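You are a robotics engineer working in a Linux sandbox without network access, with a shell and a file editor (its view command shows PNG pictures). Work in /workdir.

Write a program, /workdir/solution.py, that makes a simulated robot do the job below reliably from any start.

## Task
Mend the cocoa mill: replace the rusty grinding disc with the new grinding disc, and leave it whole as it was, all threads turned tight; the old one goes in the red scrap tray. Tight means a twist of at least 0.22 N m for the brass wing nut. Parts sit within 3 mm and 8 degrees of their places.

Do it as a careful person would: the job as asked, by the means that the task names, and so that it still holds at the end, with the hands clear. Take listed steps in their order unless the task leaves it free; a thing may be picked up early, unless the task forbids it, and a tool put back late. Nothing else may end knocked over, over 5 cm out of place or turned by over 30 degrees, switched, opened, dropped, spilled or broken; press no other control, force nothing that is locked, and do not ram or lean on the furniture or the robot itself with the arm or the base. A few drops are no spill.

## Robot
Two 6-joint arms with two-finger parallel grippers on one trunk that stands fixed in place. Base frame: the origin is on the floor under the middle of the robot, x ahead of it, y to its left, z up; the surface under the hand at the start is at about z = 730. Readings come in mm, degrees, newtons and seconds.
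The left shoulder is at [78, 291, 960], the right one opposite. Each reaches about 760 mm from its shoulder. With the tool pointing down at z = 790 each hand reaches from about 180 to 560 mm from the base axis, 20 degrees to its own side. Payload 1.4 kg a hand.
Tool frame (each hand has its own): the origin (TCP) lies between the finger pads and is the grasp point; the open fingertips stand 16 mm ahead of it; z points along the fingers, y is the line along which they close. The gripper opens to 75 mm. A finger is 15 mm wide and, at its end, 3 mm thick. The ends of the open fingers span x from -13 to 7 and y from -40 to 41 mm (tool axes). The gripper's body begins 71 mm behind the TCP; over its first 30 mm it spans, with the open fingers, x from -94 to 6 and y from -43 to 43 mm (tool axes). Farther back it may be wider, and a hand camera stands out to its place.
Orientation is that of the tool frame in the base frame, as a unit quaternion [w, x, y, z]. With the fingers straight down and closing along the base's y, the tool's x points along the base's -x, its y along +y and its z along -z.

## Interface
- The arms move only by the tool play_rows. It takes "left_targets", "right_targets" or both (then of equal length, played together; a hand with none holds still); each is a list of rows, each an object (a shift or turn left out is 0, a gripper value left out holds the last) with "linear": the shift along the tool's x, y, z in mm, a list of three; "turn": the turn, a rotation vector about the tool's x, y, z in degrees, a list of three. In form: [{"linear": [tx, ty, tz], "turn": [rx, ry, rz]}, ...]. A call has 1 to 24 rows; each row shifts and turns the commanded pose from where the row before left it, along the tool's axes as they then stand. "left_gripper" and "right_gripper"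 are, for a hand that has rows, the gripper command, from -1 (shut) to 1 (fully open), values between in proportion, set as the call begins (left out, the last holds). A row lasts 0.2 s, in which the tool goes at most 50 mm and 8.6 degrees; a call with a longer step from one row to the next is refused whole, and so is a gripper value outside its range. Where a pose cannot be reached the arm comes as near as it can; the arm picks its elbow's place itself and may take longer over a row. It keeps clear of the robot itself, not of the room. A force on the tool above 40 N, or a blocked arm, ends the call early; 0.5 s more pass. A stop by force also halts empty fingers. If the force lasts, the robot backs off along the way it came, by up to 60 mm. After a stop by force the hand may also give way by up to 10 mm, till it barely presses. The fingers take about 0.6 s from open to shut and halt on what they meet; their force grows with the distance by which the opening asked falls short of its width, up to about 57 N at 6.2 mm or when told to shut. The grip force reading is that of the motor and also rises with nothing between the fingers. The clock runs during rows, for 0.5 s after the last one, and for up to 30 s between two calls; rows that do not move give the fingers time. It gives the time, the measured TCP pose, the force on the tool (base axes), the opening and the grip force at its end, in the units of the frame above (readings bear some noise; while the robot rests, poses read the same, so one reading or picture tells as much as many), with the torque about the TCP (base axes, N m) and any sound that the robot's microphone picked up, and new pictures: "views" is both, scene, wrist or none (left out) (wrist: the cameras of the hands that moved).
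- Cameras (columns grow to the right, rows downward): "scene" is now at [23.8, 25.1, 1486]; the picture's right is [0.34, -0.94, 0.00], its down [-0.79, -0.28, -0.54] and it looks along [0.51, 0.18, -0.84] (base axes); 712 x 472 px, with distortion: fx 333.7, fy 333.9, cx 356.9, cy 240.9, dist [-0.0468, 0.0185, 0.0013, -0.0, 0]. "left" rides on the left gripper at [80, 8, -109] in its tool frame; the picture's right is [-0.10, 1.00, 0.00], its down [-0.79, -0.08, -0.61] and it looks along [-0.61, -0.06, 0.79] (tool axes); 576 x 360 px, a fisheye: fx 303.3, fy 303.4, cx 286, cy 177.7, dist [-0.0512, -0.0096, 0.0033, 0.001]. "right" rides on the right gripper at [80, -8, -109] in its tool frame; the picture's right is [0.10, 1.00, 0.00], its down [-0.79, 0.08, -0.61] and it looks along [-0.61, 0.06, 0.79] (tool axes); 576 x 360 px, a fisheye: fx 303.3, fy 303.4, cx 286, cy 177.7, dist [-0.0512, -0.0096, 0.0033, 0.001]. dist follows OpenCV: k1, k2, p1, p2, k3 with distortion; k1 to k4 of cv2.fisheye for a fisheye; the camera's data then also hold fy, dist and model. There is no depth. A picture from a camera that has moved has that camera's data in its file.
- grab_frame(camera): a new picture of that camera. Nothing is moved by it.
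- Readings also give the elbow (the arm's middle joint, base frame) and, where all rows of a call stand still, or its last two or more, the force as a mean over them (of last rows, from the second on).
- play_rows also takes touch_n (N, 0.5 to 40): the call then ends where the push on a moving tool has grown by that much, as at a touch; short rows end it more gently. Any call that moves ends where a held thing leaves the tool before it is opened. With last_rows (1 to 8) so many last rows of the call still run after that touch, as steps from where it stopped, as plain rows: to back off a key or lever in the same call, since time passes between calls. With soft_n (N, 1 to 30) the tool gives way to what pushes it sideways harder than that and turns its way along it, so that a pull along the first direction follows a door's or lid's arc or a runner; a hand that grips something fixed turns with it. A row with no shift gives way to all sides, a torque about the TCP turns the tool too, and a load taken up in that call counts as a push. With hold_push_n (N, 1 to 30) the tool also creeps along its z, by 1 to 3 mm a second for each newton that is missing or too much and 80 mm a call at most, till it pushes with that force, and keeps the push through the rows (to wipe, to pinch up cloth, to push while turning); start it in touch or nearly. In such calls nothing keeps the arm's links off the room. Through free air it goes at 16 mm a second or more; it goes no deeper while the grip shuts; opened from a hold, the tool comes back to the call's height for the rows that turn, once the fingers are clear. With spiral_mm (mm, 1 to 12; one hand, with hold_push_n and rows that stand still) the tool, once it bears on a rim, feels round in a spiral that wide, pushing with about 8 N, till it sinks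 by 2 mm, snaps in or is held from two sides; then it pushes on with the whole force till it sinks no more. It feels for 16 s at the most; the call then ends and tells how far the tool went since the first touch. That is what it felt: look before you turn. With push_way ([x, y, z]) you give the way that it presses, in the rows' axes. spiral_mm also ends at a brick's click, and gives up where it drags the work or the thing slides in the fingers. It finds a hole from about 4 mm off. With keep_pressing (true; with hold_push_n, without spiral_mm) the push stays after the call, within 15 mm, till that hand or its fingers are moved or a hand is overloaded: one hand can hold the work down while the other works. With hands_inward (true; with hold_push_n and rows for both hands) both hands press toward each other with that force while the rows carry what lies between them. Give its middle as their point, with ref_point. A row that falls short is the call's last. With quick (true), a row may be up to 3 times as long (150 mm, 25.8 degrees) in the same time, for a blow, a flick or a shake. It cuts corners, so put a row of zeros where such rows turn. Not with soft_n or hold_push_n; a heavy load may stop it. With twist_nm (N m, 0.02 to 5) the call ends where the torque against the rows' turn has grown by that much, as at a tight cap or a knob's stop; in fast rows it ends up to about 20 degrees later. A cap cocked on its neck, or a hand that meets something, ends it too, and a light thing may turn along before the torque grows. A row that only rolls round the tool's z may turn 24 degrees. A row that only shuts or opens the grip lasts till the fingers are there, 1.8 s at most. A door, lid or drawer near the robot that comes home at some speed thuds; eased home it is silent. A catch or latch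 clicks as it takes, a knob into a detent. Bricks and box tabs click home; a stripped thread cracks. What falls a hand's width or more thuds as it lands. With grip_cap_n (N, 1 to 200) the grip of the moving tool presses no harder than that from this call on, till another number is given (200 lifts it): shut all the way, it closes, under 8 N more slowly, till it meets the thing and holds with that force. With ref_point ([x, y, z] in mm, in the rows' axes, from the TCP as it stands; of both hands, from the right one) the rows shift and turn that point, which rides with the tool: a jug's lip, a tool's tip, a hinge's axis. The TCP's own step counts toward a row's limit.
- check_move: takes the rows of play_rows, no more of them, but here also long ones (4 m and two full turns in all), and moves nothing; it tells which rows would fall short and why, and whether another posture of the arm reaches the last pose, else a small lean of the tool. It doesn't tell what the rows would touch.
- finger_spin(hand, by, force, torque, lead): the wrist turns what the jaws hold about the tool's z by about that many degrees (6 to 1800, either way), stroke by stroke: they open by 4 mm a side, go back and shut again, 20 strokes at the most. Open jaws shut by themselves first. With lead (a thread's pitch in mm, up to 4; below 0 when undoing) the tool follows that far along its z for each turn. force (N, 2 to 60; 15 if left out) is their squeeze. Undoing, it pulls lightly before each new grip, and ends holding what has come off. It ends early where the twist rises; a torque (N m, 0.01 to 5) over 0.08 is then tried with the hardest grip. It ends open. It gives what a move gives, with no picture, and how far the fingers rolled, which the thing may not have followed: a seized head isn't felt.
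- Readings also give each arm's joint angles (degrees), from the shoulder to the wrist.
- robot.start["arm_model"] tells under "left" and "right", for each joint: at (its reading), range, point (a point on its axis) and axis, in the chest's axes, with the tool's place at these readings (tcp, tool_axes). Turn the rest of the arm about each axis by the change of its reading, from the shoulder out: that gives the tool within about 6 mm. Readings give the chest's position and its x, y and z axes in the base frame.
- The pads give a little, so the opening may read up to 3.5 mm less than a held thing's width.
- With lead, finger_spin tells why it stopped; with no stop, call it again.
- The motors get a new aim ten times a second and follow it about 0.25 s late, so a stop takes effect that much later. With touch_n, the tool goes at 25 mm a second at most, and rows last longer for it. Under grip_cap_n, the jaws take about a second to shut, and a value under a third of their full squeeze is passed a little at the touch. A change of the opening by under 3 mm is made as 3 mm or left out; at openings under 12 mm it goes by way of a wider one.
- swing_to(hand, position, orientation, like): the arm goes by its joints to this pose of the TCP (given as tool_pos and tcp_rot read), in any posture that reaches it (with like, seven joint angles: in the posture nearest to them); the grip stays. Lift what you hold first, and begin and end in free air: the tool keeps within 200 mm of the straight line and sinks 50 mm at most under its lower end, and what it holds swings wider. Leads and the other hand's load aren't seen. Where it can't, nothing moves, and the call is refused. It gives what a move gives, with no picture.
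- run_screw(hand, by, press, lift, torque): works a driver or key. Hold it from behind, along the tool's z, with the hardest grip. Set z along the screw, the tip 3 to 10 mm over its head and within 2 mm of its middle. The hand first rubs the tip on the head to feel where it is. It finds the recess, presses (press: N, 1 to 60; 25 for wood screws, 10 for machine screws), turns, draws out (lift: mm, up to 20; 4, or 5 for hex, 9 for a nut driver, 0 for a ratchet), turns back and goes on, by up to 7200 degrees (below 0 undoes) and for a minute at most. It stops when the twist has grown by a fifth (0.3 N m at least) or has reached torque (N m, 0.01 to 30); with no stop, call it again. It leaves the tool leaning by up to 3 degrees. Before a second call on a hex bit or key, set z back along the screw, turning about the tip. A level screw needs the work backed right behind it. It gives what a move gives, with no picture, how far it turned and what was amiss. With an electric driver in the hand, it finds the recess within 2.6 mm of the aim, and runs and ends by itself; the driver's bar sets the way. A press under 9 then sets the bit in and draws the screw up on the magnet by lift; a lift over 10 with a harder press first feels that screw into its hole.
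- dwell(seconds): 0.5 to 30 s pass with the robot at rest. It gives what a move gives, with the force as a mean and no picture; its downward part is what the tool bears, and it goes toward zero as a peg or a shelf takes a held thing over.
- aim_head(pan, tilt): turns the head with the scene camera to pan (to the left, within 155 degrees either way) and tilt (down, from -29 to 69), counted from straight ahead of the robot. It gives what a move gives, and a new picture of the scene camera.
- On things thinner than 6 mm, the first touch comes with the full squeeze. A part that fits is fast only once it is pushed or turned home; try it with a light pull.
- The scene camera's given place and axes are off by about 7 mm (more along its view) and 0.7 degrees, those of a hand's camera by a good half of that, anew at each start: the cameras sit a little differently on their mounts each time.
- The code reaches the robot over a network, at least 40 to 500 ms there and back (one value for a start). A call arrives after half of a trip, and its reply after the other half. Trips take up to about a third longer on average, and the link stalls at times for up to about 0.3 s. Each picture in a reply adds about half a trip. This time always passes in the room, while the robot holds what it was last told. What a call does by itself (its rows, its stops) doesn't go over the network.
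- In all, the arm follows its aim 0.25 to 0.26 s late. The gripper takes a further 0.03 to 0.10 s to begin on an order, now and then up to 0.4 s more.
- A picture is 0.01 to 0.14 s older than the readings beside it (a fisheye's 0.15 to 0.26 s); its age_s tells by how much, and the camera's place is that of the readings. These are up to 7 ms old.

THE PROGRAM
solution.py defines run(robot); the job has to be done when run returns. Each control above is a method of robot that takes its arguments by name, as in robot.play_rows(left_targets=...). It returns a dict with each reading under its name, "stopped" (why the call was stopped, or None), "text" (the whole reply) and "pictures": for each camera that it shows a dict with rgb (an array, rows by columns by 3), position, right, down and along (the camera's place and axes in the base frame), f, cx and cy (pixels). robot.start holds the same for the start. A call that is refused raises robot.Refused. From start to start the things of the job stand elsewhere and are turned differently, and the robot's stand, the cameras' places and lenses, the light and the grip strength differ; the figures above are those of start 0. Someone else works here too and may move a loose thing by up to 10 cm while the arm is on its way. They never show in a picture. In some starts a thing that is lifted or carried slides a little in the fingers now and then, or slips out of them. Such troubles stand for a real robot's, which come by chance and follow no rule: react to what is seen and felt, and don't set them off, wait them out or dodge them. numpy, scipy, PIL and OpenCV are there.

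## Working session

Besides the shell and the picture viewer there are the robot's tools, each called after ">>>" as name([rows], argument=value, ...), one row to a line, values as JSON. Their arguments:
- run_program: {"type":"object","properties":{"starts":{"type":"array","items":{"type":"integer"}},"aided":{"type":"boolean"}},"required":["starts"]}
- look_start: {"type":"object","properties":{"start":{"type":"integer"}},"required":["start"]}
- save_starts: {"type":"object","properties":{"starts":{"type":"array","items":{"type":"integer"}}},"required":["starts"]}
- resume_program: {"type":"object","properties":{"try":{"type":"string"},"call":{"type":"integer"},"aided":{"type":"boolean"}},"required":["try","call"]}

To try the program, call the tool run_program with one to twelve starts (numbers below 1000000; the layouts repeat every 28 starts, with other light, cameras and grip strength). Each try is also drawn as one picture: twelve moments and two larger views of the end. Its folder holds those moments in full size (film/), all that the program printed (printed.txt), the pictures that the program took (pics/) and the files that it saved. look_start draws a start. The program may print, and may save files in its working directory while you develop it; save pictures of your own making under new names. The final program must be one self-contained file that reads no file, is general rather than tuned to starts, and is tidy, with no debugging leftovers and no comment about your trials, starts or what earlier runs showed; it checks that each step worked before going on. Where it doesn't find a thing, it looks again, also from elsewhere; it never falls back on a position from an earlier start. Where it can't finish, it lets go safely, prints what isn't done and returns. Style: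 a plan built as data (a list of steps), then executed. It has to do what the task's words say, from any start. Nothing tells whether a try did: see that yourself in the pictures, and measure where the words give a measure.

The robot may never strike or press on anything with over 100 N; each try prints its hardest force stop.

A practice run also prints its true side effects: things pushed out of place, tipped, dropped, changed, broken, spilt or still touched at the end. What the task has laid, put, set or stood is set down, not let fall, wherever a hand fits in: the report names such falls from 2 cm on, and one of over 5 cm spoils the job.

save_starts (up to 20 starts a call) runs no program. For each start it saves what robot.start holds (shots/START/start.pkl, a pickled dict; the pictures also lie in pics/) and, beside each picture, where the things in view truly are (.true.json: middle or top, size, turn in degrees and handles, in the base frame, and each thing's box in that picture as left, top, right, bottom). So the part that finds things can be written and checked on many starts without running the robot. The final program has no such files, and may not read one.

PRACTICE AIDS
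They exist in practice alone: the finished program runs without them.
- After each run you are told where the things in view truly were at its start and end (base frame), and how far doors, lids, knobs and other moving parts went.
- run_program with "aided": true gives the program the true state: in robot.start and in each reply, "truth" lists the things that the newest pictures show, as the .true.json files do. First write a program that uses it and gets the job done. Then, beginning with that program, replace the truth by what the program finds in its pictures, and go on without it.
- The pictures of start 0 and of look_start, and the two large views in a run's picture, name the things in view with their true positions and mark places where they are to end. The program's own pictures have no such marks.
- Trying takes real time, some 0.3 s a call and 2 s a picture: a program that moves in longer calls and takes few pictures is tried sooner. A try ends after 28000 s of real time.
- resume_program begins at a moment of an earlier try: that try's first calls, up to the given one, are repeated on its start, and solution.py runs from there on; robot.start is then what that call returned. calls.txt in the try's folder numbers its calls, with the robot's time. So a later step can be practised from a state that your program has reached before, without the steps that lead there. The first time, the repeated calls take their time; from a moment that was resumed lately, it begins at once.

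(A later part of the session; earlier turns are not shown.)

>>> resume_program(try="009_start3", call=305, aided=true)

```text
start 3: the program crashed; ended at 907 s after 175 calls; force stops 0; side effects: none; picture: runs/011_start3/film.png
truly, at the start (base frame, mm): new grinding disc middle [547.0, -132.0, 742.0], turned 78.0 degrees; mill bridge middle [390.0, 11.0, 819.0], turned -90.0 degrees; brass wing nut middle [390.0, 75.0, 830.0], turned -90.0 degrees; brass wing nut middle [390.0, -53.0, 830.0], turned -90.0 degrees; rusty grinding disc middle [390.0, 11.0, 788.0], turned -90.0 degrees; red scrap tray top [390.0, 186.0, 734.0], turned -90.0 degrees; pink gift box front wall middle [241.0, -464.0, 731.0], turned to 0.0 degrees (shut 90.0, open 0.0); pink gift box middle [320.0, -464.0, 731.0], turned -90.0 degrees; pink gift box left front ear middle [242.0, -357.0, 731.0], turned to -0.0 degrees (shut 90.0, open 0.0); red scrap tray middle [390.0, 186.0, 741.0], turned -90.0 degrees; pink gift box left outer wall middle [320.0, -352.0, 731.0], turned to -0.0 degrees (shut 90.0, open 0.0); pink gift box right front ear middle [242.0, -571.0, 731.0], turned to -0.0 degrees (shut 90.0, open 0.0); pink gift box back wall middle [400.0, -464.0, 731.0], turned to -0.0 degrees (shut 90.0, open 0.0); pink gift box right outer wall middle [320.0, -576.0, 731.0], turned to -0.0 degrees (shut 90.0, open 0.0); pink gift box left wall top middle [320.0, -324.0, 731.0], turned to 0.0 degrees (shut 90.0, open 0.0); pink gift box right wall top middle [320.0, -604.0, 731.0], turned to 0.0 degrees (shut 90.0, open 0.0)
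truly, at the end (base frame, mm): new grinding disc middle [397.0, 6.0, 800.0], turned 49.0 degrees; mill bridge middle [392.0, 10.0, 833.0], turned -90.0 degrees; brass wing nut middle [269.0, -13.0, 741.0], turned -146.0 degrees; brass wing nut middle [267.0, 61.0, 741.0], turned 150.0 degrees; rusty grinding disc middle [388.0, 183.0, 746.0], turned -67.0 degrees; red scrap tray top [390.0, 186.0, 734.0], turned -90.0 degrees; red scrap tray middle [390.0, 186.0, 741.0], turned -90.0 degrees; amaranth bar middle [430.0, -229.0, 739.0], turned -173.0 degrees; quince paste middle [290.0, -219.0, 739.0], turned 174.0 degrees; cocoa mill leaflet middle [731.0, 27.0, 863.0], turned -92.0 degrees; pink gift box left inner wall middle [320.0, -296.0, 731.0], turned to 0.0 degrees (shut 90.0, open 0.0); pink gift box left wall top middle [320.0, -324.0, 731.0], turned to 0.0 degrees (shut 90.0, open 0.0); pink gift box left back ear middle [398.0, -357.0, 731.0], turned to 0.0 degrees (shut 90.0, open 0.0); pink gift box left outer wall middle [320.0, -352.0, 731.0], turned to -0.0 degrees (shut 90.0, open 0.0); pink gift box left lid wing middle [480.0, -367.0, 731.0], turned to 0.0 degrees (shut 90.0, open 0.0)
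truly, parts that move: pink gift box front wall turns from 90 (shut) to 0 (open) degrees: 0 at the start, 0 to 0 on the way, 0 at the end; pink gift box left front ear turns from 90 (shut) to 0 (open) degrees: -0 at the start, -0 to -0 on the way, -0 at the end; pink gift box left outer wall turns from 90 (shut) to 0 (open) degrees: -0 at the start, -0 to -0 on the way, -0 at the end; pink gift box right front ear turns from 90 (shut) to 0 (open) degrees: -0 at the start, -0 to -0 on the way, -0 at the end; pink gift box back wall turns from 90 (shut) to 0 (open) degrees: -0 at the start, -0 to -0 on the way, -0 at the end; pink gift box right outer wall turns from 90 (shut) to 0 (open) degrees: -0 at the start, -0 to -0 on the way, -0 at the end; pink gift box left wall top turns from 90 (shut) to 0 (open) degrees: 0 at the start, 0 to 0 on the way, 0 at the end; pink gift box right wall top turns from 90 (shut) to 0 (open) degrees: 0 at the start, 0 to 0 on the way, 0 at the end
.11 lag [ 0.6  1.7 -0.3  0.  -0.   1.4]
413 turn [ 4.5 -3.3 60.9] tilt [ 0.8 -0.6] yaw -25.0 F [-4.  -6.5  2.6] Tz 0.09 lag [ 0.6  2.  -0.9  0.5 -0.   1.1]
415 turn [ 4.2 -3.1 61.4] tilt [ 0.6 -0. ] yaw -28.9 F [-2.2 -3.5  5.8] Tz 0.12 lag [ 0.6  1.5  0.  -0.4 -0.2  1.3]
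416 in [ 4.3 -3.1 61.3] tilt [ 0.6 -0.2] yaw -29.0 F [-2.2 -3.5  5.8] Tz 0.12 lag [ 0.6  1.5  0.  -0.4 -0.2  1.3]
418 home [ 4.2 -3.1 61.3] tilt [ 0.5 -0.2] yaw -28.9 F [-1.1 -1.6 10.3] Tz 0.01 lag [ 0.3  2.4  2.3 -3.3  0.4  0.5]
[393.7  20.2 776. ]
== step 6 ('fit_bridge',) call 422
 take bridge right swivel 44 lean 10
   settle 429 3.3 [-2.8 -1.6 -1.9] [-0.9  0.5 -0.1]
   settle 431 1.5 [-1.1 -0.8 -1.2] [-0.4 -0.   0. ]
   settle 441 3.3 [ 0.2 -2.8 -4. ] [ 0.3  1.1 -0.6]
   settle 443 3.1 [-2.3  2.9 -0. ] [-0.4 -1.1 -0. ]
   settle 445 4.0 [-0.2  3.2  4.9] [ 0.4 -0.8  0.1]
   settle 447 2.4 [ 2.  -2.   2.6] [0.5 1.2 0. ]
   settle 449 3.6 [-2.9 -1.5 -2.4] [-0.6 -0.1 -0.2]
   settle 451 4.3 [-0.8  3.5  5.4] [ 0.3 -0.6 -0.1]
   settle 453 2.5 [1.  0.5 5.3] [ 0.1 -0.2  0.1]
455 down [  2.3  -0.1 100.2] tilt [0.6 0.2] yaw 0.5 F [ 0.3  0.2 -1.2] Tz -0.04 lag [-0.2  0.5  1.  -1.3 -0.4 -0.5]
457 down [ 1.4 -0.5 94.9] tilt [ 0.7 -0.2] yaw 0.3 F [-0.6  0.3 -0.6] Tz -0.04 lag [-0.2  0.6  0.9 -1.3 -0.4 -0.5]
459 down [ 1.2 -0.6 89.5] tilt [ 0.5 -0.2] yaw 0.2 F [ 0.2  0.3 -0.3] Tz -0.07 lag [-0.1  0.7  1.  -1.3 -0.3 -0.4]
461 down [ 0.5 -1.2 82. ] tilt [ 0.2 -0.2] yaw 0.3 F [-0.6 -0.3 -0.3] Tz -0.04 lag [-0.1  0.7  0.6 -1.1 -0.3 -0.4]
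463 down [ 0.7 -1.1 80. ] tilt [ 0.4 -0.2] yaw 0.5 F [0.2 2.2 3.3] Tz -0.05 lag [-0.1  1.1  0.8 -1.5 -0.3 -0.3]
465 down [ 0.7 -1.  80.1] tilt [ 0.5 -0.3] yaw 0.6 F [3.  2.7 6.8] Tz -0.05 lag [-0.1  1.2  1.8 -2.7 -0.2 -0. ]
[393.7  20.2 796. ]
== step 7 ('fit_nut', 0) call 469
Traceback (most recent call last):
  File "solution.py", line 1312, in run
    _run(_Log(robot))
    ~~~~^^^^^^^^^^^^^
  File "solution.py", line 1289, in run
    snapshot(job,i);getattr(job,name)(*a)
                    ~~~~~~~~~~~~~~~~~^^^^
  File "solution.py", line 1250, in fit_nut
    arm = self.take(nut, on_stud)
  File "solution.py", line 1052, in take
    raise Trouble(f"there is no way to take the {thing.name}")
<run_path>.Trouble: there is no way to take the first wing nut
```

```bash
cd /workdir && ls && wc -l src/* && cat src/a_geo.py src/b_cam.py src/c_shape.py
```

```text
__pycache__
ba.py
build.sh
lg.py
mdl.py
mont.py
pics
res.sh
runs
shots
solution.py
src
start0
t1.py
t10.py
t11.py
t12.py
t13.py
t14.py
t15.py
t2.py
t3.py
t4.py
t5.py
t6.py
t7.py
t8.py
t9.py
tab.py
tmp
   85 src/a_geo.py
   54 src/b_cam.py
  100 src/c_shape.py
  136 src/d_fit.py
   66 src/e_models.py
  184 src/f_arm.py
   82 src/g_view.py
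  263 src/h_bench.py
  290 src/i_job.py
    4 src/w_run.py
   44 src/x1.py
   55 src/x2.py
   55 src/x3.py
   35 src/x4.py
   40 src/x5.py
    6 src/x6.py
   31 src/xdev.py
   19 src/y_dev.py
   22 src/z_dev.py
 1571 total
import copy
import itertools

import numpy as np
import cv2
from scipy import ndimage
from scipy.spatial import ConvexHull
from scipy.spatial.transform import Rotation

UP = np.array([0.0, 0.0, 1.0])


def rot(vector):
    """Rotation matrix of a rotation vector in degrees."""
    return cv2.Rodrigues(np.radians(np.asarray(vector, float)))[0]


def rotvec(matrix):
    """Rotation vector in degrees of a rotation matrix."""
    return Rotation.from_matrix(matrix).as_rotvec(degrees=True)


def pose(position=(0, 0, 0), turn=None):
    T = np.eye(4)
    T[:3, 3] = position
    if turn is not None:
        T[:3, :3] = turn if np.ndim(turn) == 2 else rot(turn)
    return T


def inv(T):
    return pose(-T[:3, :3].T @ T[:3, 3], T[:3, :3].T)


def apply(T, points):
    return np.asarray(points, float) @ T[:3, :3].T + T[:3, 3]


def unit(v):
    return v / np.maximum(np.linalg.norm(v, axis=-1, keepdims=True), 1e-9)


def wrap(angle, period=360.0):
    return (angle + period / 2) % period - period / 2


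class Chain:
    """An arm's kinematics in the base frame."""

    USED = [0, 1, 3, 4, 5, 6]

    def __init__(self, start, side):
        model = start["arm_model"][side]
        chest = pose(start["chest position"], np.array(start["chest axes"]).T)
        self.zero = np.array(model["at"])[self.USED]
        self.limits = np.array(model["range"])[self.USED]
        self.points = apply(chest, model["point"])[self.USED]
        self.axes = unit((np.array(model["axis"]) @ chest[:3, :3].T)[self.USED])
        axes = Rotation.from_matrix(np.array(model["tool_axes"]).T).as_matrix()
        self.tool = chest @ pose(model["tcp"], axes)
        self.base = self.points[0]

    def forward(self, q):
        """The tool's pose, and each joint's axis and a point on it."""
        T, points, axes = np.eye(4), [], []
        for point, axis, turn in zip(self.points, self.axes, q - self.zero):
            points.append(apply(T, point))
            axes.append(T[:3, :3] @ axis)
            R = rot(axis * turn)
            T = T @ pose(point - R @ point, R)
        return T @ self.tool, np.array(points), np.array(axes)

    def solve(self, T, q=None):
        """Joint angles for a pose, and how many degrees they stay within their limits."""
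        q = self.zero.copy() if q is None else np.array(q, float)
        for _ in range(40):
            now, points, axes = self.forward(q)
            miss = np.r_[T[:3, 3] - now[:3, 3], 3 * rotvec(T[:3, :3] @ now[:3, :3].T)]
            if np.abs(miss).max() < 0.05:
                return q, min((q - self.limits[:, 0]).min(), (self.limits[:, 1] - q).min())
            J = np.vstack([np.radians(np.cross(axes, now[:3, 3] - points).T), 3 * axes.T])
            step = np.linalg.solve(J.T @ J + 0.01 * np.eye(6), J.T @ miss)
            q += step * min(1, 25 / np.abs(step).max())
            q[2] = max(q[2], 15)
        return q, -20 - np.linalg.norm(miss)


class Lens:
    """Projection of a camera: x to the picture's right, y down, z along the view."""

    def __init__(self, picture):
        self.focal = np.array([picture["f"], picture.get("fy", picture["f"])])
        self.centre = np.array([picture["cx"], picture["cy"]])
        self.dist = np.r_[np.asarray(picture.get("dist", []), float), np.zeros(5)]
        self.fisheye = picture.get("model") == "fisheye"
        self.height, self.width = picture["rgb"].shape[:2]
        self._rays = None

    def project(self, P):
        k = self.dist
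        if self.fisheye:
            r = np.maximum(np.hypot(P[..., 0], P[..., 1]), 1e-9)
            t = np.minimum(np.arctan2(r, P[..., 2]), 1.5)
            t2 = t * t
            scale = t * (1 + t2 * (k[0] + t2 * (k[1] + t2 * (k[2] + t2 * k[3])))) / r
            return P[..., :2] * scale[..., None] * self.focal + self.centre
        xy = np.clip(P[..., :2] / np.maximum(P[..., 2:], 1e-6), -2, 2)
        x, y = xy[..., 0], xy[..., 1]
        r2 = x * x + y * y
        g = 1 + r2 * (k[0] + r2 * (k[1] + r2 * k[4]))
        u = x * g + 2 * k[2] * x * y + k[3] * (r2 + 2 * x * x)
        v = y * g + k[2] * (r2 + 2 * y * y) + 2 * k[3] * x * y
        return np.stack([u, v], -1) * self.focal + self.centre

    def ray(self, pixels):
        goal = (np.asarray(pixels, float) - self.centre) / self.focal
        guess = goal.copy()
        for _ in range(8):
            if self.fisheye:
                t = np.maximum(np.linalg.norm(guess, axis=-1, keepdims=True), 1e-9)
                P = np.concatenate([guess * np.sin(t) / t, np.cos(t)], -1)
            else:
                P = np.concatenate([guess, np.ones_like(guess[..., :1])], -1)
            guess += goal - (self.project(P) - self.centre) / self.focal
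        return unit(P)

    def rays(self):
        if self._rays is None:
            self._rays = self.ray(np.dstack(np.meshgrid(np.arange(self.width), np.arange(self.height))))
        return self._rays

    def shows(self, pixels, margin=2):
        return ((pixels[..., 0] >= margin) & (pixels[..., 0] <= self.width - 1 - margin)
                & (pixels[..., 1] >= margin) & (pixels[..., 1] <= self.height - 1 - margin))


def camera_pose(picture):
    axes = np.array([picture["right"], picture["down"], picture["along"]], float).T
    return pose(picture["position"], Rotation.from_matrix(axes).as_matrix())


# How each material looks against steel: lightness where it is sure, log(red / green), log(green / blue).
TINT = {"table": (0, -0.27, 0.07), "steel": (0, 0.0, 0.0), "wood": (0, 0.32, 0.45), "brass": (0, 0.2, 0.9),
        "rust": (0, 0.5, 0.25), "red": (0, 0.95, 0.0), "finger": (-1.5, 0.0, 0.0)}


class Solid:
    """A convex piece of a thing, with points along its edges."""

    def __init__(self, corners, material, bores=(), traced=True):
        corners = np.asarray(corners, float)
        hull = ConvexHull(corners)
        self.corners = corners[hull.vertices]
        self.tint = np.array(TINT[material])
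        self.planes = np.unique(hull.equations.round(5), axis=0)
        self.middle = (corners.min(0) + corners.max(0)) / 2
        self.radius = np.linalg.norm(corners - self.middle, axis=1).max()
        rows = []
        for i, face in enumerate(hull.simplices if traced else []):
            for k, j in enumerate(hull.neighbors[i]):
                a, b = hull.equations[i, :3], hull.equations[j, :3]
                if j > i and a @ b < 0.9999:
                    p, q = corners[np.delete(face, k)]
                    rows += self._along(p, q, a, b, a @ b < 0.75)
        for ring in bores:
            for p, q in zip(ring, np.roll(ring, 1, 0)):
                rows += self._along(p, q, UP, UP, True)
        self.edges = np.array(rows).reshape(-1, 13)

    @staticmethod
    def _along(p, q, a, b, sharp):
        n = int(np.ceil(np.linalg.norm(q - p) / 2.5))
        return [np.r_[p + (q - p) * (i + 0.5) / n, (q - p) / n, a, b, sharp] for i in range(n)]

    def entry(self, eye, rays):
        """How far each ray goes before it enters the piece; infinity if it misses."""
        depth = np.full(len(rays), np.inf)
        to = self.middle - eye
        along = rays @ to
        near = np.flatnonzero(to @ to - along * np.abs(along) < self.radius ** 2)
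        rate = rays[near] @ self.planes[:, :3].T
        t = -(self.planes[:, :3] @ eye + self.planes[:, 3]) / np.where(np.abs(rate) < 1e-9, 1e-9, rate)
        enter = np.where(rate < 0, t, -np.inf).max(1)
        hit = (enter < np.where(rate >= 0, t, np.inf).min(1)) & (enter > 0)
        depth[near[hit]] = enter[hit]
        return depth


def ring(radius, z, y=0.0, sides=36):
    a = np.arange(sides) * 2 * np.pi / sides
    return np.c_[radius * np.cos(a), y + radius * np.sin(a), np.full(sides, z)]


def lathe(profile, material, y=0.0, sides=36, **more):
    return Solid(np.vstack([ring(r, z, y, sides) for r, z in profile]), material, **more)


def box(xs, ys, zs, material, **more):
    return Solid([(x, y, z) for x in xs for y in ys for z in zs], material, **more)


def cast(scene, rays):
    """Depth, tint and number of the first body on each ray from the camera; a scene lists (solids, pose)."""
    depth = np.full(len(rays), np.inf)
    tint = np.tile(TINT["table"], (len(rays), 1))
    body = np.full(len(rays), -1)
    for number, (solids, T) in enumerate(scene):
        eye, turned = inv(T)[:3, 3], rays @ T[:3, :3]
        for solid in solids:
            d = solid.entry(eye, turned)
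            first = d < depth
            depth[first], tint[first], body[first] = d[first], solid.tint, number
    return depth, tint, body


class Outline:
    """The edges of a body that a camera would see."""

    def __init__(self, lens, solids, T, others=()):
        edges = np.vstack([s.edges for s in solids])
        sight = inv(T)[:3, 3] - edges[:, :3]
        front_a, front_b = (sight * edges[:, 6:9]).sum(1) > 0, (sight * edges[:, 9:12]).sum(1) > 0
        edges = edges[(front_a != front_b) | (front_a & front_b & (edges[:, 12] > 0))]
        P = apply(T, edges[:, :3])
        pixels = lens.project(P)
        step = lens.project(P + edges[:, 3:6] @ T[:3, :3].T * 0.1) - pixels
        normals = unit(step[:, ::-1] * [1, -1])
        scene = [(solids, T), *others]
        seen = lens.shows(pixels, 3) & (cast(scene, unit(P))[0] > np.linalg.norm(P, axis=1) - 0.6)
        seen = np.flatnonzero(seen)
        before, behind = (cast(scene, lens.ray(pixels[seen] + s * normals[seen]))[1] for s in (-1.5, 1.5))
        dark = np.array([before[:, 0], behind[:, 0]]) < 0
        clear = dark.sum(0) == (solids[0].tint[0] < 0)
        seen, self.contrast = seen[clear], (behind - before)[clear]
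        self.points, self.pixels, self.normals = edges[seen, :3], pixels[seen], normals[seen]
        self.weights = np.minimum(np.linalg.norm(step[seen], axis=1) * 10 / 4, 1)

    def __len__(self):
        return len(self.points)
```

```bash
cd /workdir && cat src/d_fit.py src/e_models.py
```

```text
class Photo:
    """A picture, made ready for finding edges."""

    def __init__(self, picture, lens):
        self.lens = lens
        self.rgb = cv2.GaussianBlur(picture["rgb"].astype(np.float32), (0, 0), 0.7)
        log = np.log(self.rgb + 10)
        light = np.log(self.rgb.mean(2) + 10)
        self.tint = np.dstack([log[..., 0] - log[..., 1], log[..., 1] - log[..., 2]])
        self.features = np.dstack([light, cv2.GaussianBlur(self.tint, (0, 0), 0.6)])
        self._slopes = {}

    def slopes(self, blur):
        if blur not in self._slopes:
            smooth = cv2.GaussianBlur(self.features, (0, 0), blur) * (1 + blur / 2) if blur else self.features
            self._slopes[blur] = [cv2.Sobel(smooth, -1, *d) / 8 for d in ((1, 0), (0, 1))]
        return self._slopes[blur]

    @staticmethod
    def sample(image, pixels):
        return cv2.remap(image, pixels.astype(np.float32), None, cv2.INTER_LINEAR)

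    def evidence(self, outline, pixels, blur=0):
        """From 0 to 1, how much each of the pixels (edge points by trials) looks like its edge."""
        gx, gy = (self.sample(g, pixels) for g in self.slopes(blur))
        nx, ny = (outline.normals[:, k, None, None].astype(np.float32) for k in (0, 1))
        across, along = gx * nx + gy * ny, gy * nx - gx * ny
        way = unit(outline.contrast).astype(np.float32)[:, None]
        light = np.abs(across[..., 0])
        tinted = 1.2 * (across * way).sum(-1) + 0.35 * light
        plain = 0.8 * light + 0.5 * np.hypot(across[..., 1], across[..., 2])
        e = np.where(np.linalg.norm(outline.contrast, axis=1)[:, None] > 0.2, tinted, plain)
        e = np.maximum(e - 0.5 * np.sqrt((along * along).sum(-1)), 0)
        return e / (e + 0.04)

    def score(self, outline):
        if len(outline) < 8:
            return 0.0
        return float(np.average(self.evidence(outline, outline.pixels[:, None])[:, 0], weights=outline.weights))

    def match(self, outline, reach):
        """For each edge point the offset to the best edge nearby, and the trust in it."""
        offsets = np.arange(-2 * reach - 2, 2 * reach + 2.1, 0.5)
        pixels = outline.pixels[:, None] + offsets[:, None] * outline.normals[:, None]
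        e = self.evidence(outline, pixels)
        line = self.sample(self.rgb, pixels) ** 0.75
        steep = np.zeros_like(e)
        steep[:, 2:-2] = np.linalg.norm(line[:, 4:] - line[:, :-4], axis=-1)
        peak = (steep >= np.roll(steep, 1, 1)) & (steep > np.roll(steep, -1, 1))
        peak[:, :3] = peak[:, -3:] = False
        best = np.argmax(peak * e * np.exp(-0.5 * (offsets / reach) ** 2), 1).clip(1, len(offsets) - 2)
        i = np.arange(len(best))
        a, b, c = (steep[i, best + k] for k in (-1, 0, 1))
        fine = 0.25 * (a - c) / np.minimum(a - 2 * b + c, -1e-6)
        return offsets[best] + fine.clip(-0.5, 0.5), (peak * e)[i, best] ** 2 * outline.weights


def doubt(T, shift, turn):
    """The ways in which a pose may be off: columns of (shift, turn about the camera), one sigma each.

    shift (mm) and turn (degrees) are given along and about the axes of the frame T."""
    shifts = T[:3, :3] * shift
    turns = T[:3, :3] * np.radians(turn)
    return np.block([[shifts, np.cross(T[:3, 3], turns.T).T], [np.zeros((3, 3)), turns]])


def nudged(T, twist):
    """The pose after a screw motion."""
    v, w = twist[:3], twist[3:]
    wv = np.cross(w, v)
    return pose(v + wv / 2 + np.cross(w, wv) / 6, np.degrees(w)) @ T


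def pixel_rates(lens, P, ways):
    """How the pixels of the points move with each of the ways: points by 2 by ways."""
    motion = ways[:3].T[None] + np.cross(ways[3:].T[None], P[:, None])
    return ((lens.project(P[:, None] + 0.01 * motion) - lens.project(P)[:, None]) * 100).transpose(0, 2, 1)


class Fit:
    """The pose of a body in the camera's frame, drawn onto the edges of a photo."""

    def __init__(self, photo, solids, guess, ways, others=(), z=None, reaches=(4, 3, 2, 1.5, 1.2, 1.2)):
        z = np.zeros(ways.shape[1]) if z is None else z.copy()
        self.score, self.length, self.pose, self.z = 0.0, 0.0, guess, z
        for reach in reaches:
            T = nudged(guess, ways @ z)
            outline = Outline(photo.lens, solids, T, others)
            if len(outline) < 12:
                return
            offset, trust = photo.match(outline, reach)
            J = np.einsum("ni,nik->nk", outline.normals, pixel_rates(photo.lens, apply(T, outline.points), ways))
            step = np.zeros(len(z))
            for _ in range(5):
                w = 2 * trust / (1 + ((offset - J @ step) / (0.7 * reach)) ** 2) ** 2 / max(1, reach / 2)
                H = (J.T * w) @ J + np.eye(len(z))
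                step = np.linalg.solve(H, (J.T * w) @ offset - z)
            z += step
        self.pose = nudged(guess, ways @ z)
        self.outline = Outline(photo.lens, solids, self.pose, others)
        self.score, self.length = photo.score(self.outline), self.outline.weights.sum()
        self.covariance = np.linalg.inv(H)

    @property
    def merit(self):
        return self.score - 0.002 * self.z @ self.z


def search(photo, solids, guess, ways, others=(), tries=4):
    """The best fit within three sigmas of the guess."""
    outline = Outline(photo.lens, solids, guess, others)
    if len(outline) < 12:
        return Fit(photo, solids, guess, ways, others)
    J = pixel_rates(photo.lens, apply(guess, outline.points), ways)
    across = np.einsum("ni,nik->nk", outline.normals, J)
    power, modes = np.linalg.eigh((across.T * outline.weights) @ across / outline.weights.sum())
    spread, modes = np.sqrt(np.maximum(power[::-1], 0)), modes[:, ::-1]
    pitch = 1.5
    while np.prod(2 * np.floor(3 * spread / pitch) + 1) > 6000:
        pitch *= 1.1
    axes = [np.arange(-np.floor(3 * s / pitch), np.floor(3 * s / pitch) + 1) * pitch / max(s, 1e-6) for s in spread]
    grid = np.stack(np.meshgrid(*axes), -1).reshape(-1, len(axes))
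    grid = grid[(grid ** 2).sum(1) <= 11] @ modes.T
    blur = float(np.clip(round(pitch * 0.8), 1, 4))
    merit = np.concatenate([
        outline.weights @ photo.evidence(outline, outline.pixels[:, None] + (J @ part.T).transpose(0, 2, 1), blur)
        for part in np.array_split(grid, 1 + len(grid) // 500)])
    merit = merit / outline.weights.sum() - 0.002 * (grid ** 2).sum(1)
    fits = []
    while len(fits) < tries and merit.max() > -1:
        z = grid[merit.argmax()]
        fits.append(Fit(photo, solids, guess, ways, others, z))
        merit[np.linalg.norm((grid - z) @ modes * spread, axis=1) < 2.1 * pitch] = -2
    return max(fits, key=lambda fit: fit.merit)


# The parts, each in its own frame: millimetres, z up, the origin in the middle of its foot.
TABLE_Z = 730.0
STUD_Y, STUD_TOP, POST_TOP, BAR_TOP, STONE_TOP, SPINDLE_TOP, TRAY_FLOOR = 64.0, 97.0, 66.0, 89.0, 46.0, 59.0, 4.0


def wing(side):
    a = np.arange(16) * np.pi / 8
    edge = [(7, 3), (7, 11), *zip(15.2 + 6.1 * np.cos(a), 17 + 6.1 * np.sin(a))]
    return Solid([(x, side * y, z) for x in (-2.1, 2.1) for y, z in edge], "brass")


def disc_of(material):
    return [lathe([(45, 0), (45, 5.5)], material, sides=72), lathe([(15, 5.5), (15, 24)], material)]


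def squares(sections, material, rounding=0.0):
    """A solid through squares, each given by its half width and height."""
    arc = np.radians([0, 30, 60, 90])
    return Solid([(a * (half - rounding * (1 - np.cos(t))), b * (half - rounding * (1 - np.sin(t))), z)
                  for half, z in sections for a in (1, -1) for b in (1, -1) for t in arc], material)


NUT = [lathe([(9, 0), (9, 11)], "brass", bores=[ring(4.2, 11, sides=16)]), wing(1), wing(-1)]
TRAY_SHELL = [squares([(61, 0), (62, 21)], "red", rounding=8)]
TRAY = [box((-61, 61), (-61, 61), (0, TRAY_FLOOR), "red")] + [
    box(*sides, (0, 21), "red") for wall in ((59, 62), (-62, -59)) for sides in ((wall, (-58, 58)), ((-58, 58), wall))]
BRIDGE = [box((-11, 11), (-75, 75), (11, 23), "steel", bores=[ring(4.5, 23, y, 16) for y in (STUD_Y, -STUD_Y)]),
          lathe([(11.4, 35.3), (11.4, 46)], "steel"),
          lathe([(7, 23), (7, 35.3)], "steel", sides=12, traced=False)]
MILL = [box((-59.7, 59.7), (-75, 75), (0, 14), "wood"),
        lathe([(28, 14), (47, 39.8), (45, 45.4)], "steel", sides=72),
        squares([(6, 45), (6, 56.8), (3.8, SPINDLE_TOP)], "steel"),
        Solid(np.vstack([ring(r, x, sides=24)[:, ::-1] + 21.3 * UP for r, x in ((10.8, 40), (19.3, 84))]), "steel")]
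for _y in (STUD_Y, -STUD_Y):
    BRIDGE += [lathe([(9.5, 0), (9.5, 11)], "steel", _y)]
    MILL += [box((-12, 12), np.sign(_y) * np.array([75, 98]), (0, 1.6), "steel"),
             box((-8.5, 8.5), np.sign(_y) * np.array([40, 60]), (26, 38.4), "steel"),
             lathe([(9.4, 23), (9.4, POST_TOP)], "steel", _y),
             lathe([(3.9, POST_TOP), (3.9, STUD_TOP - 1), (3.1, STUD_TOP)], "steel", _y, sides=24)]


def fingers(width):
    """The gripper in the tool's frame."""
    sections = [(14.6, 5.7, -6.3, 0.1, 2.8), (-9.5, 4.9, -24.5, 0.0, 7.5),
                (-41.0, 6.1, -62.1, 4.4, 19.1), (-57.0, 6.1, -90.0, 4.4, 25.0)]
    solids = []
    for side in (1, -1):
        cuts = [[(x, side * (width / 2 + y), z)
                 for x, y in ((front, inner), (back, inner), (front, outer), (back, min(outer, 8)))]
                for z, front, back, inner, outer in sections]
        solids += [Solid(cuts[k] + cuts[k + 1], "finger", traced=k < 2) for k in range(3)]
    return solids + [box((-94, 7), (-60, 60), (-120, -57), "finger", traced=False)]


def placed(solids, T):
    """Copies of the solids, moved by T."""
    out = [copy.copy(solid) for solid in solids]
    for s in out:
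        normals = s.planes[:, :3] @ T[:3, :3].T
        s.planes = np.c_[normals, s.planes[:, 3] - normals @ T[:3, 3]]
        s.middle, s.corners = apply(T, s.middle), apply(T, s.corners)
        turned = s.edges[:, 3:12].reshape(-1, 3) @ T[:3, :3].T
        s.edges = np.c_[apply(T, s.edges[:, :3]), turned.reshape(-1, 9), s.edges[:, 12]]
    return out
```

```bash
cd /workdir && cat src/f_arm.py src/g_view.py
```

```text
DOWN = np.diag([-1.0, 1.0, -1.0])
PINCH = np.array([-3.0, 0.0, 6.0])   # the point between the pads, near their ends, where things are held
FULL_OPENING = 75.0
STIFFNESS = np.array([1.4, 1.4, 1.4, 0.17, 0.17, 0.17])   # of the joints, N m per degree


def hand_at(point, yaw, lean=10.0):
    """The tool's pose with the pinch at a point, the camera looking toward yaw and the fingers leaning that way."""
    R = rot((0, 0, yaw)) @ rot((0, -lean, 0)) @ DOWN
    return pose(np.asarray(point) - R @ PINCH, R)


def raised(T, height):
    return pose(UP * height) @ T


def turned(T, centre, angle):
    """The pose after a turn about the upright through centre."""
    return pose(centre, (0, 0, angle)) @ pose(-np.asarray(centre)) @ T


def heading(T):
    """The yaw of a tool's pose, as in hand_at, or of a part's pose."""
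    return np.degrees(np.arctan2(-T[0, 1], T[1, 1]))


class Trouble(Exception):
    """A step went wrong."""


class Arm:
    """One arm. Poses are true ones: the motors' offsets, friction and sag are made up for here."""

    def __init__(self, robot, side):
        self.robot, self.side = robot, side
        self.chain = Chain(robot.start, side)
        self.friction = np.array([0.35, 1.1, 1.1, 0.7, 0.55, 0.7])   # degrees by which a moving joint trails
        self.offsets, self.bias, self.lead = np.zeros((3, 6))
        self.holds, self.load = None, 0.0
        self.take(robot.start)
        self.aim, self.goal = self.read, self.pose
        picture = robot.start["pictures"][side]
        self.lens = Lens(picture)
        self.mount = search(Photo(picture, self.lens), fingers(self.width), inv(camera_pose(picture)) @ self.read,
                            doubt(np.eye(4), (2.5, 2.5, 4.5), 0.25)).pose

    def take(self, reply):
        """Note the readings of a reply."""
        w, x, y, z = reply[self.side + "_tcp_rot"]
        self.read = pose(reply[self.side + "_tool_pos"], Rotation.from_quat([x, y, z, w]).as_matrix())
        self.motors = self.chain.solve(self.read, np.array(reply[self.side + "_joint angles"])[Chain.USED])[0]
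        self.width = reply[self.side + "_width"]
        self.force = np.array(reply[self.side + "_contact_force"])
        self.torque = np.array(reply[self.side + "_wrist_torque"])

    @property
    def pose(self):
        return self.chain.forward(self.motors + self.offsets)[0]

    @property
    def pinch(self):
        return apply(self.pose, PINCH)

    @property
    def miss(self):
        """How far the pinch is from where it was last sent."""
        return self.pinch - apply(self.goal, PINCH)

    def seen_at(self, T):
        """Take T for the tool's true pose."""
        miss = self.goal @ inv(self.pose)
        self.offsets = self.chain.solve(T, self.motors + self.offsets)[0] - self.motors
        self.goal = miss @ self.pose

    def bearing(self, point):
        return np.degrees(np.arctan2(*(point[:2] - self.chain.base[:2])[::-1]))

    def swivel(self, T):
        """How far the hand is turned from looking away from the shoulder."""
        return wrap(heading(T) - self.bearing(apply(T, PINCH)))

    def room(self, T):
        """How many degrees the joints would stay within their limits at this pose."""
        turn = self.chain.axes[0, 2]
        q, margin = self.chain.solve(T, [turn * self.bearing(T[:3, 3]), 35, 80, 60, 90, -turn * self.swivel(T)])
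        return min(margin, (q[2] - 20) / 2)

    def rows(self, aims):
        steps = [inv(a) @ b for a, b in zip([self.aim, *aims], aims)]
        return {self.side + "_targets": [{"linear": s[:3, 3].tolist(), "turn": rotvec(s[:3, :3]).tolist()}
                                         for s in steps]}

    def reaches(self, poses):
        """Whether the robot itself finds the way through these poses free."""
        try:
            return "short" not in self.robot.check_move(**self.rows(poses))["text"]
        except self.robot.Refused:
            return False

    def play(self, aims, opening=None, **options):
        """Send the motors' aims as rows; a stop or a fall short of them is trouble."""
        aims = self.within_row_limits(aims, 3 if options.get("quick") else 1)
        if opening is not None:
            options[self.side + "_gripper"] = 2 * opening / FULL_OPENING - 1
        for first in range(0, len(aims), 24):
            reply = self.robot.play_rows(**self.rows(aims[first:first + 24]), **options)
            self.aim = aims[:first + 24][-1]
            self.take(reply)
            if reply["stopped"] or "out of reach" in reply["text"]:
                self.aim, self.goal, self.lead = self.read, self.pose, np.zeros(6)
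                raise Trouble(reply["stopped"] or "the arm could not reach a pose")

    def within_row_limits(self, aims, scale):
        out = []
        for last, aim in zip([self.aim, *aims], aims):
            shift, spin = aim[:3, 3] - last[:3, 3], rotvec(aim[:3, :3] @ last[:3, :3].T)
            n = int(max(np.linalg.norm(shift) / 48, np.linalg.norm(spin) / 8.4) / scale) + 1
            out += [pose(last[:3, 3] + shift * t, rot(spin * t) @ last[:3, :3]) for t in np.arange(1, n + 1) / n]
        return out

    def sag(self, q):
        """By how much each joint has to lead in order to bear the load."""
        T, points, axes = self.chain.forward(q)
        return self.bias + np.cross(axes, apply(T, PINCH) - points)[:, 2] / 1000 * self.load / STIFFNESS

    def move(self, *poses, pace=25.0, turn_pace=7.0, rest=1, free=True, **options):
        """Carry the pinch along straight lines through the poses; in free air, learn how the joints trail."""
        q = self.chain.solve(self.goal, self.motors + self.offsets)[0]
        aims, last, lead, run = [], self.goal, self.lead, np.zeros(6)
        for T in poses:
            a, b, spin = apply(last, PINCH), apply(T, PINCH), rotvec(T[:3, :3] @ last[:3, :3].T)
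            n = int(max(np.linalg.norm(b - a) / pace, np.linalg.norm(spin) / turn_pace)) + 1
            for t in np.arange(1, n + 1) / n:
                R = rot(spin * t) @ last[:3, :3]
                ahead, margin = self.chain.solve(pose(a + (b - a) * t - R @ PINCH, R), q)
                if margin < -8:
                    raise Trouble("a pose is out of reach")
                lead = np.clip(lead + (ahead - q) / 0.2, -1, 1)
                run = np.where(run * (ahead - q) > 0, run, 0) + ahead - q
                q = ahead
                aims.append(self.chain.forward(q - self.offsets + self.sag(q) + lead * self.friction)[0])
            last = T
        self.goal, self.lead = last, lead
        self.play(aims + aims[-1:] * rest, **options)
        if free:
            lack = np.where(np.abs(run) > 1.5, q - self.offsets - self.motors, 0).clip(-1.5, 1.5)
            self.bias = self.bias + 0.4 * lack
            self.friction = (self.friction + 0.15 * lead * lack).clip(0.1, 2.0)

    def trim(self, T):
        """In free air, move each joint by what it lacks for the pose."""
        q = self.chain.solve(T, self.motors + self.offsets)[0]
        lack, sag = q - self.offsets - self.motors, self.sag(q)
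        lag = self.chain.solve(self.aim, self.motors)[0] - self.motors - sag
        way = np.sign(lack) * (np.abs(lack) > [0.05, 0.08, 0.08, 0.12, 0.12, 0.25])
        push = np.where(way * lag > 0.5 * self.friction, lag, way * 0.85 * self.friction)
        lag = np.where(way == 0, lag, push + lack)
        self.goal = T
        self.play([self.chain.forward(self.motors + sag + lag)[0]] * 2)

    def shift(self, T, steps=1, **options):
        """Move the aim by as much as the goal moves, so that what a trim has won is kept."""
        q0 = self.chain.solve(self.goal, self.motors + self.offsets)[0]
        q1 = self.chain.solve(T, q0)[0]
        aim = self.chain.solve(self.aim, self.motors)[0]
        way = np.sign(q1 - q0) * (np.abs(q1 - q0) > 0.15)
        lag = aim - self.motors - self.sag(q0)
        aim += np.where(way * lag < 0.5 * self.friction, np.abs(way) * (way * 0.9 * self.friction - lag), 0)
        self.goal = T
        self.play([self.chain.forward(aim + (q1 - q0) * t)[0] for t in np.r_[1:steps + 1, steps] / steps], **options)

    def grip(self, opening, rows=4):
        self.play([self.aim] * rows, opening)

    def swing(self, T):
        """Go to a pose in free air; the motors' aim is known exactly afterwards."""
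        x, y, z, w = Rotation.from_matrix(T[:3, :3]).as_quat()
        reply = self.robot.swing_to(hand=self.side, position=T[:3, 3].tolist(), orientation=[w, x, y, z],
                                    like=np.insert(self.motors, 2, 0).tolist())
        self.take(reply)
        self.aim = self.read if reply["stopped"] else T
        self.goal, self.bias, self.lead = self.pose, np.zeros(6), np.zeros(6)


CELL = 3.0
GRID = np.dstack(np.meshgrid(np.arange(60, 780, CELL), np.arange(-560, 560, CELL), indexing="ij"))
MATERIALS = [name for name in TINT if name != "finger"]


def cells(points):
    """The rows and columns of the top view in which the points lie."""
    index = np.round((points[..., :2] - GRID[0, 0]) / CELL).astype(int).clip(0, np.array(GRID.shape[:2]) - 1)
    return index[..., 0], index[..., 1]


def on_table(xy, height=0.0):
    return np.concatenate([xy, np.full((*np.shape(xy)[:-1], 1), TABLE_Z + height)], -1)


class View:
    """A picture, with what is known of where it was taken from: world carries the base frame into the camera's."""

    def __init__(self, picture, lens, world, ways, hand=()):
        self.photo, self.lens = Photo(picture, lens), lens
        self.world, self.ways, self.hand = world, ways, list(hand)

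    def scene(self, things):
        return self.hand + [(thing.solids, self.world @ thing.pose) for thing in things]

    def fit(self, solids, T, shift=0.0, turn=0.0, among=()):
        """The best fit of a body near the pose T; it may be off by shift and turn, along and about its own axes."""
        own = doubt(self.world @ T, shift, turn)
        ways = np.hstack([self.ways, own[:, np.abs(own).any(0)]])
        return search(self.photo, solids, self.world @ T, ways, self.scene(among))

    def accept(self, fit):
        """Correct the view by a fit and return the body's pose."""
        self.world = nudged(self.world, self.ways @ fit.z[:6])
        left, modes = np.linalg.eigh(fit.covariance[:6, :6])
        self.ways = self.ways @ modes * np.sqrt(np.clip(4 * left, 0, 1))
        return inv(self.world) @ fit.pose

    def top(self, height=0.0):
        """The picture's tints as from above, against steel, and where it shows the table's plane at all."""
        P = apply(self.world, on_table(GRID, height))
        pixels = self.lens.project(P)
        shown = self.lens.shows(pixels) & (unit(P)[..., 2] > 0.55) & (inv(self.world)[2, 3] - TABLE_Z
                                                                       > 0.35 * np.linalg.norm(P, axis=-1))
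        shown[shown] = cast(self.hand, unit(P[shown]))[2] < 0
        tint = self.photo.sample(self.photo.features, pixels)[..., 1:]
        known = tint[shown]
        table = np.median(known[known[:, 0] <= np.percentile(known[:, 0], 30)], 0)
        for _ in range(3):
            apart = np.linalg.norm(known - table, axis=1)
            table = known[apart <= max(0.1, apart.min())].mean(0)
        return tint - table + TINT["table"][1:], shown

    def candidates(self, solids, poses, radius, count=3):
        """Shift each of the poses over the table, by up to radius, to where the body's colours fit best."""
        height = min(np.ptp(apply(poses[0], np.vstack([s.corners for s in solids]))[:, 2]) / 2, 14)
        tint, shown = self.top(height)
        tints = np.array([TINT[name] for name in MATERIALS])
        like = np.exp(-np.linalg.norm(tint[..., None, :] - tints[:, 1:], axis=-1) / 0.05)
        like = (like / like.sum(-1, keepdims=True) * shown[..., None]).astype(np.float32)
        size = max(np.linalg.norm(s.corners, axis=1).max() for s in solids) + 20
        steps = np.arange(-int(size / CELL), int(size / CELL) + 1) * CELL
        patch = np.dstack(np.meshgrid(steps, steps, indexing="ij"))
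        found = []
        for T in poses:
            rays = unit(apply(self.world, on_table(patch + T[:2, 3], height))).reshape(-1, 3)
            _, seen, body = cast([(solids, self.world @ T)], rays)
            seen, body = seen.reshape(*patch.shape[:2], 3), (body == 0).reshape(patch.shape[:2])
            rim = ndimage.binary_dilation(body, iterations=3) & ~ndimage.binary_dilation(body)
            score = 0
            for k, material in enumerate(tints):
                weight = 0.65 * (body & (seen == material).all(-1)) / body.sum() if k else 0.35 * rim / rim.sum()
                if weight.any():
                    score = score + cv2.filter2D(like[..., k], -1, weight, borderType=cv2.BORDER_CONSTANT)
            score = score * (np.linalg.norm(GRID - T[:2, 3], axis=-1) < radius)
            for _ in range(2):
                best = np.unravel_index(score.argmax(), score.shape)
                found.append((score[best], pose((*GRID[best], T[2, 3]), T[:3, :3])))
                score[np.linalg.norm(GRID - GRID[best], axis=-1) < 30] = 0
        return sorted(found, key=lambda item: -item[0])[:count]
```

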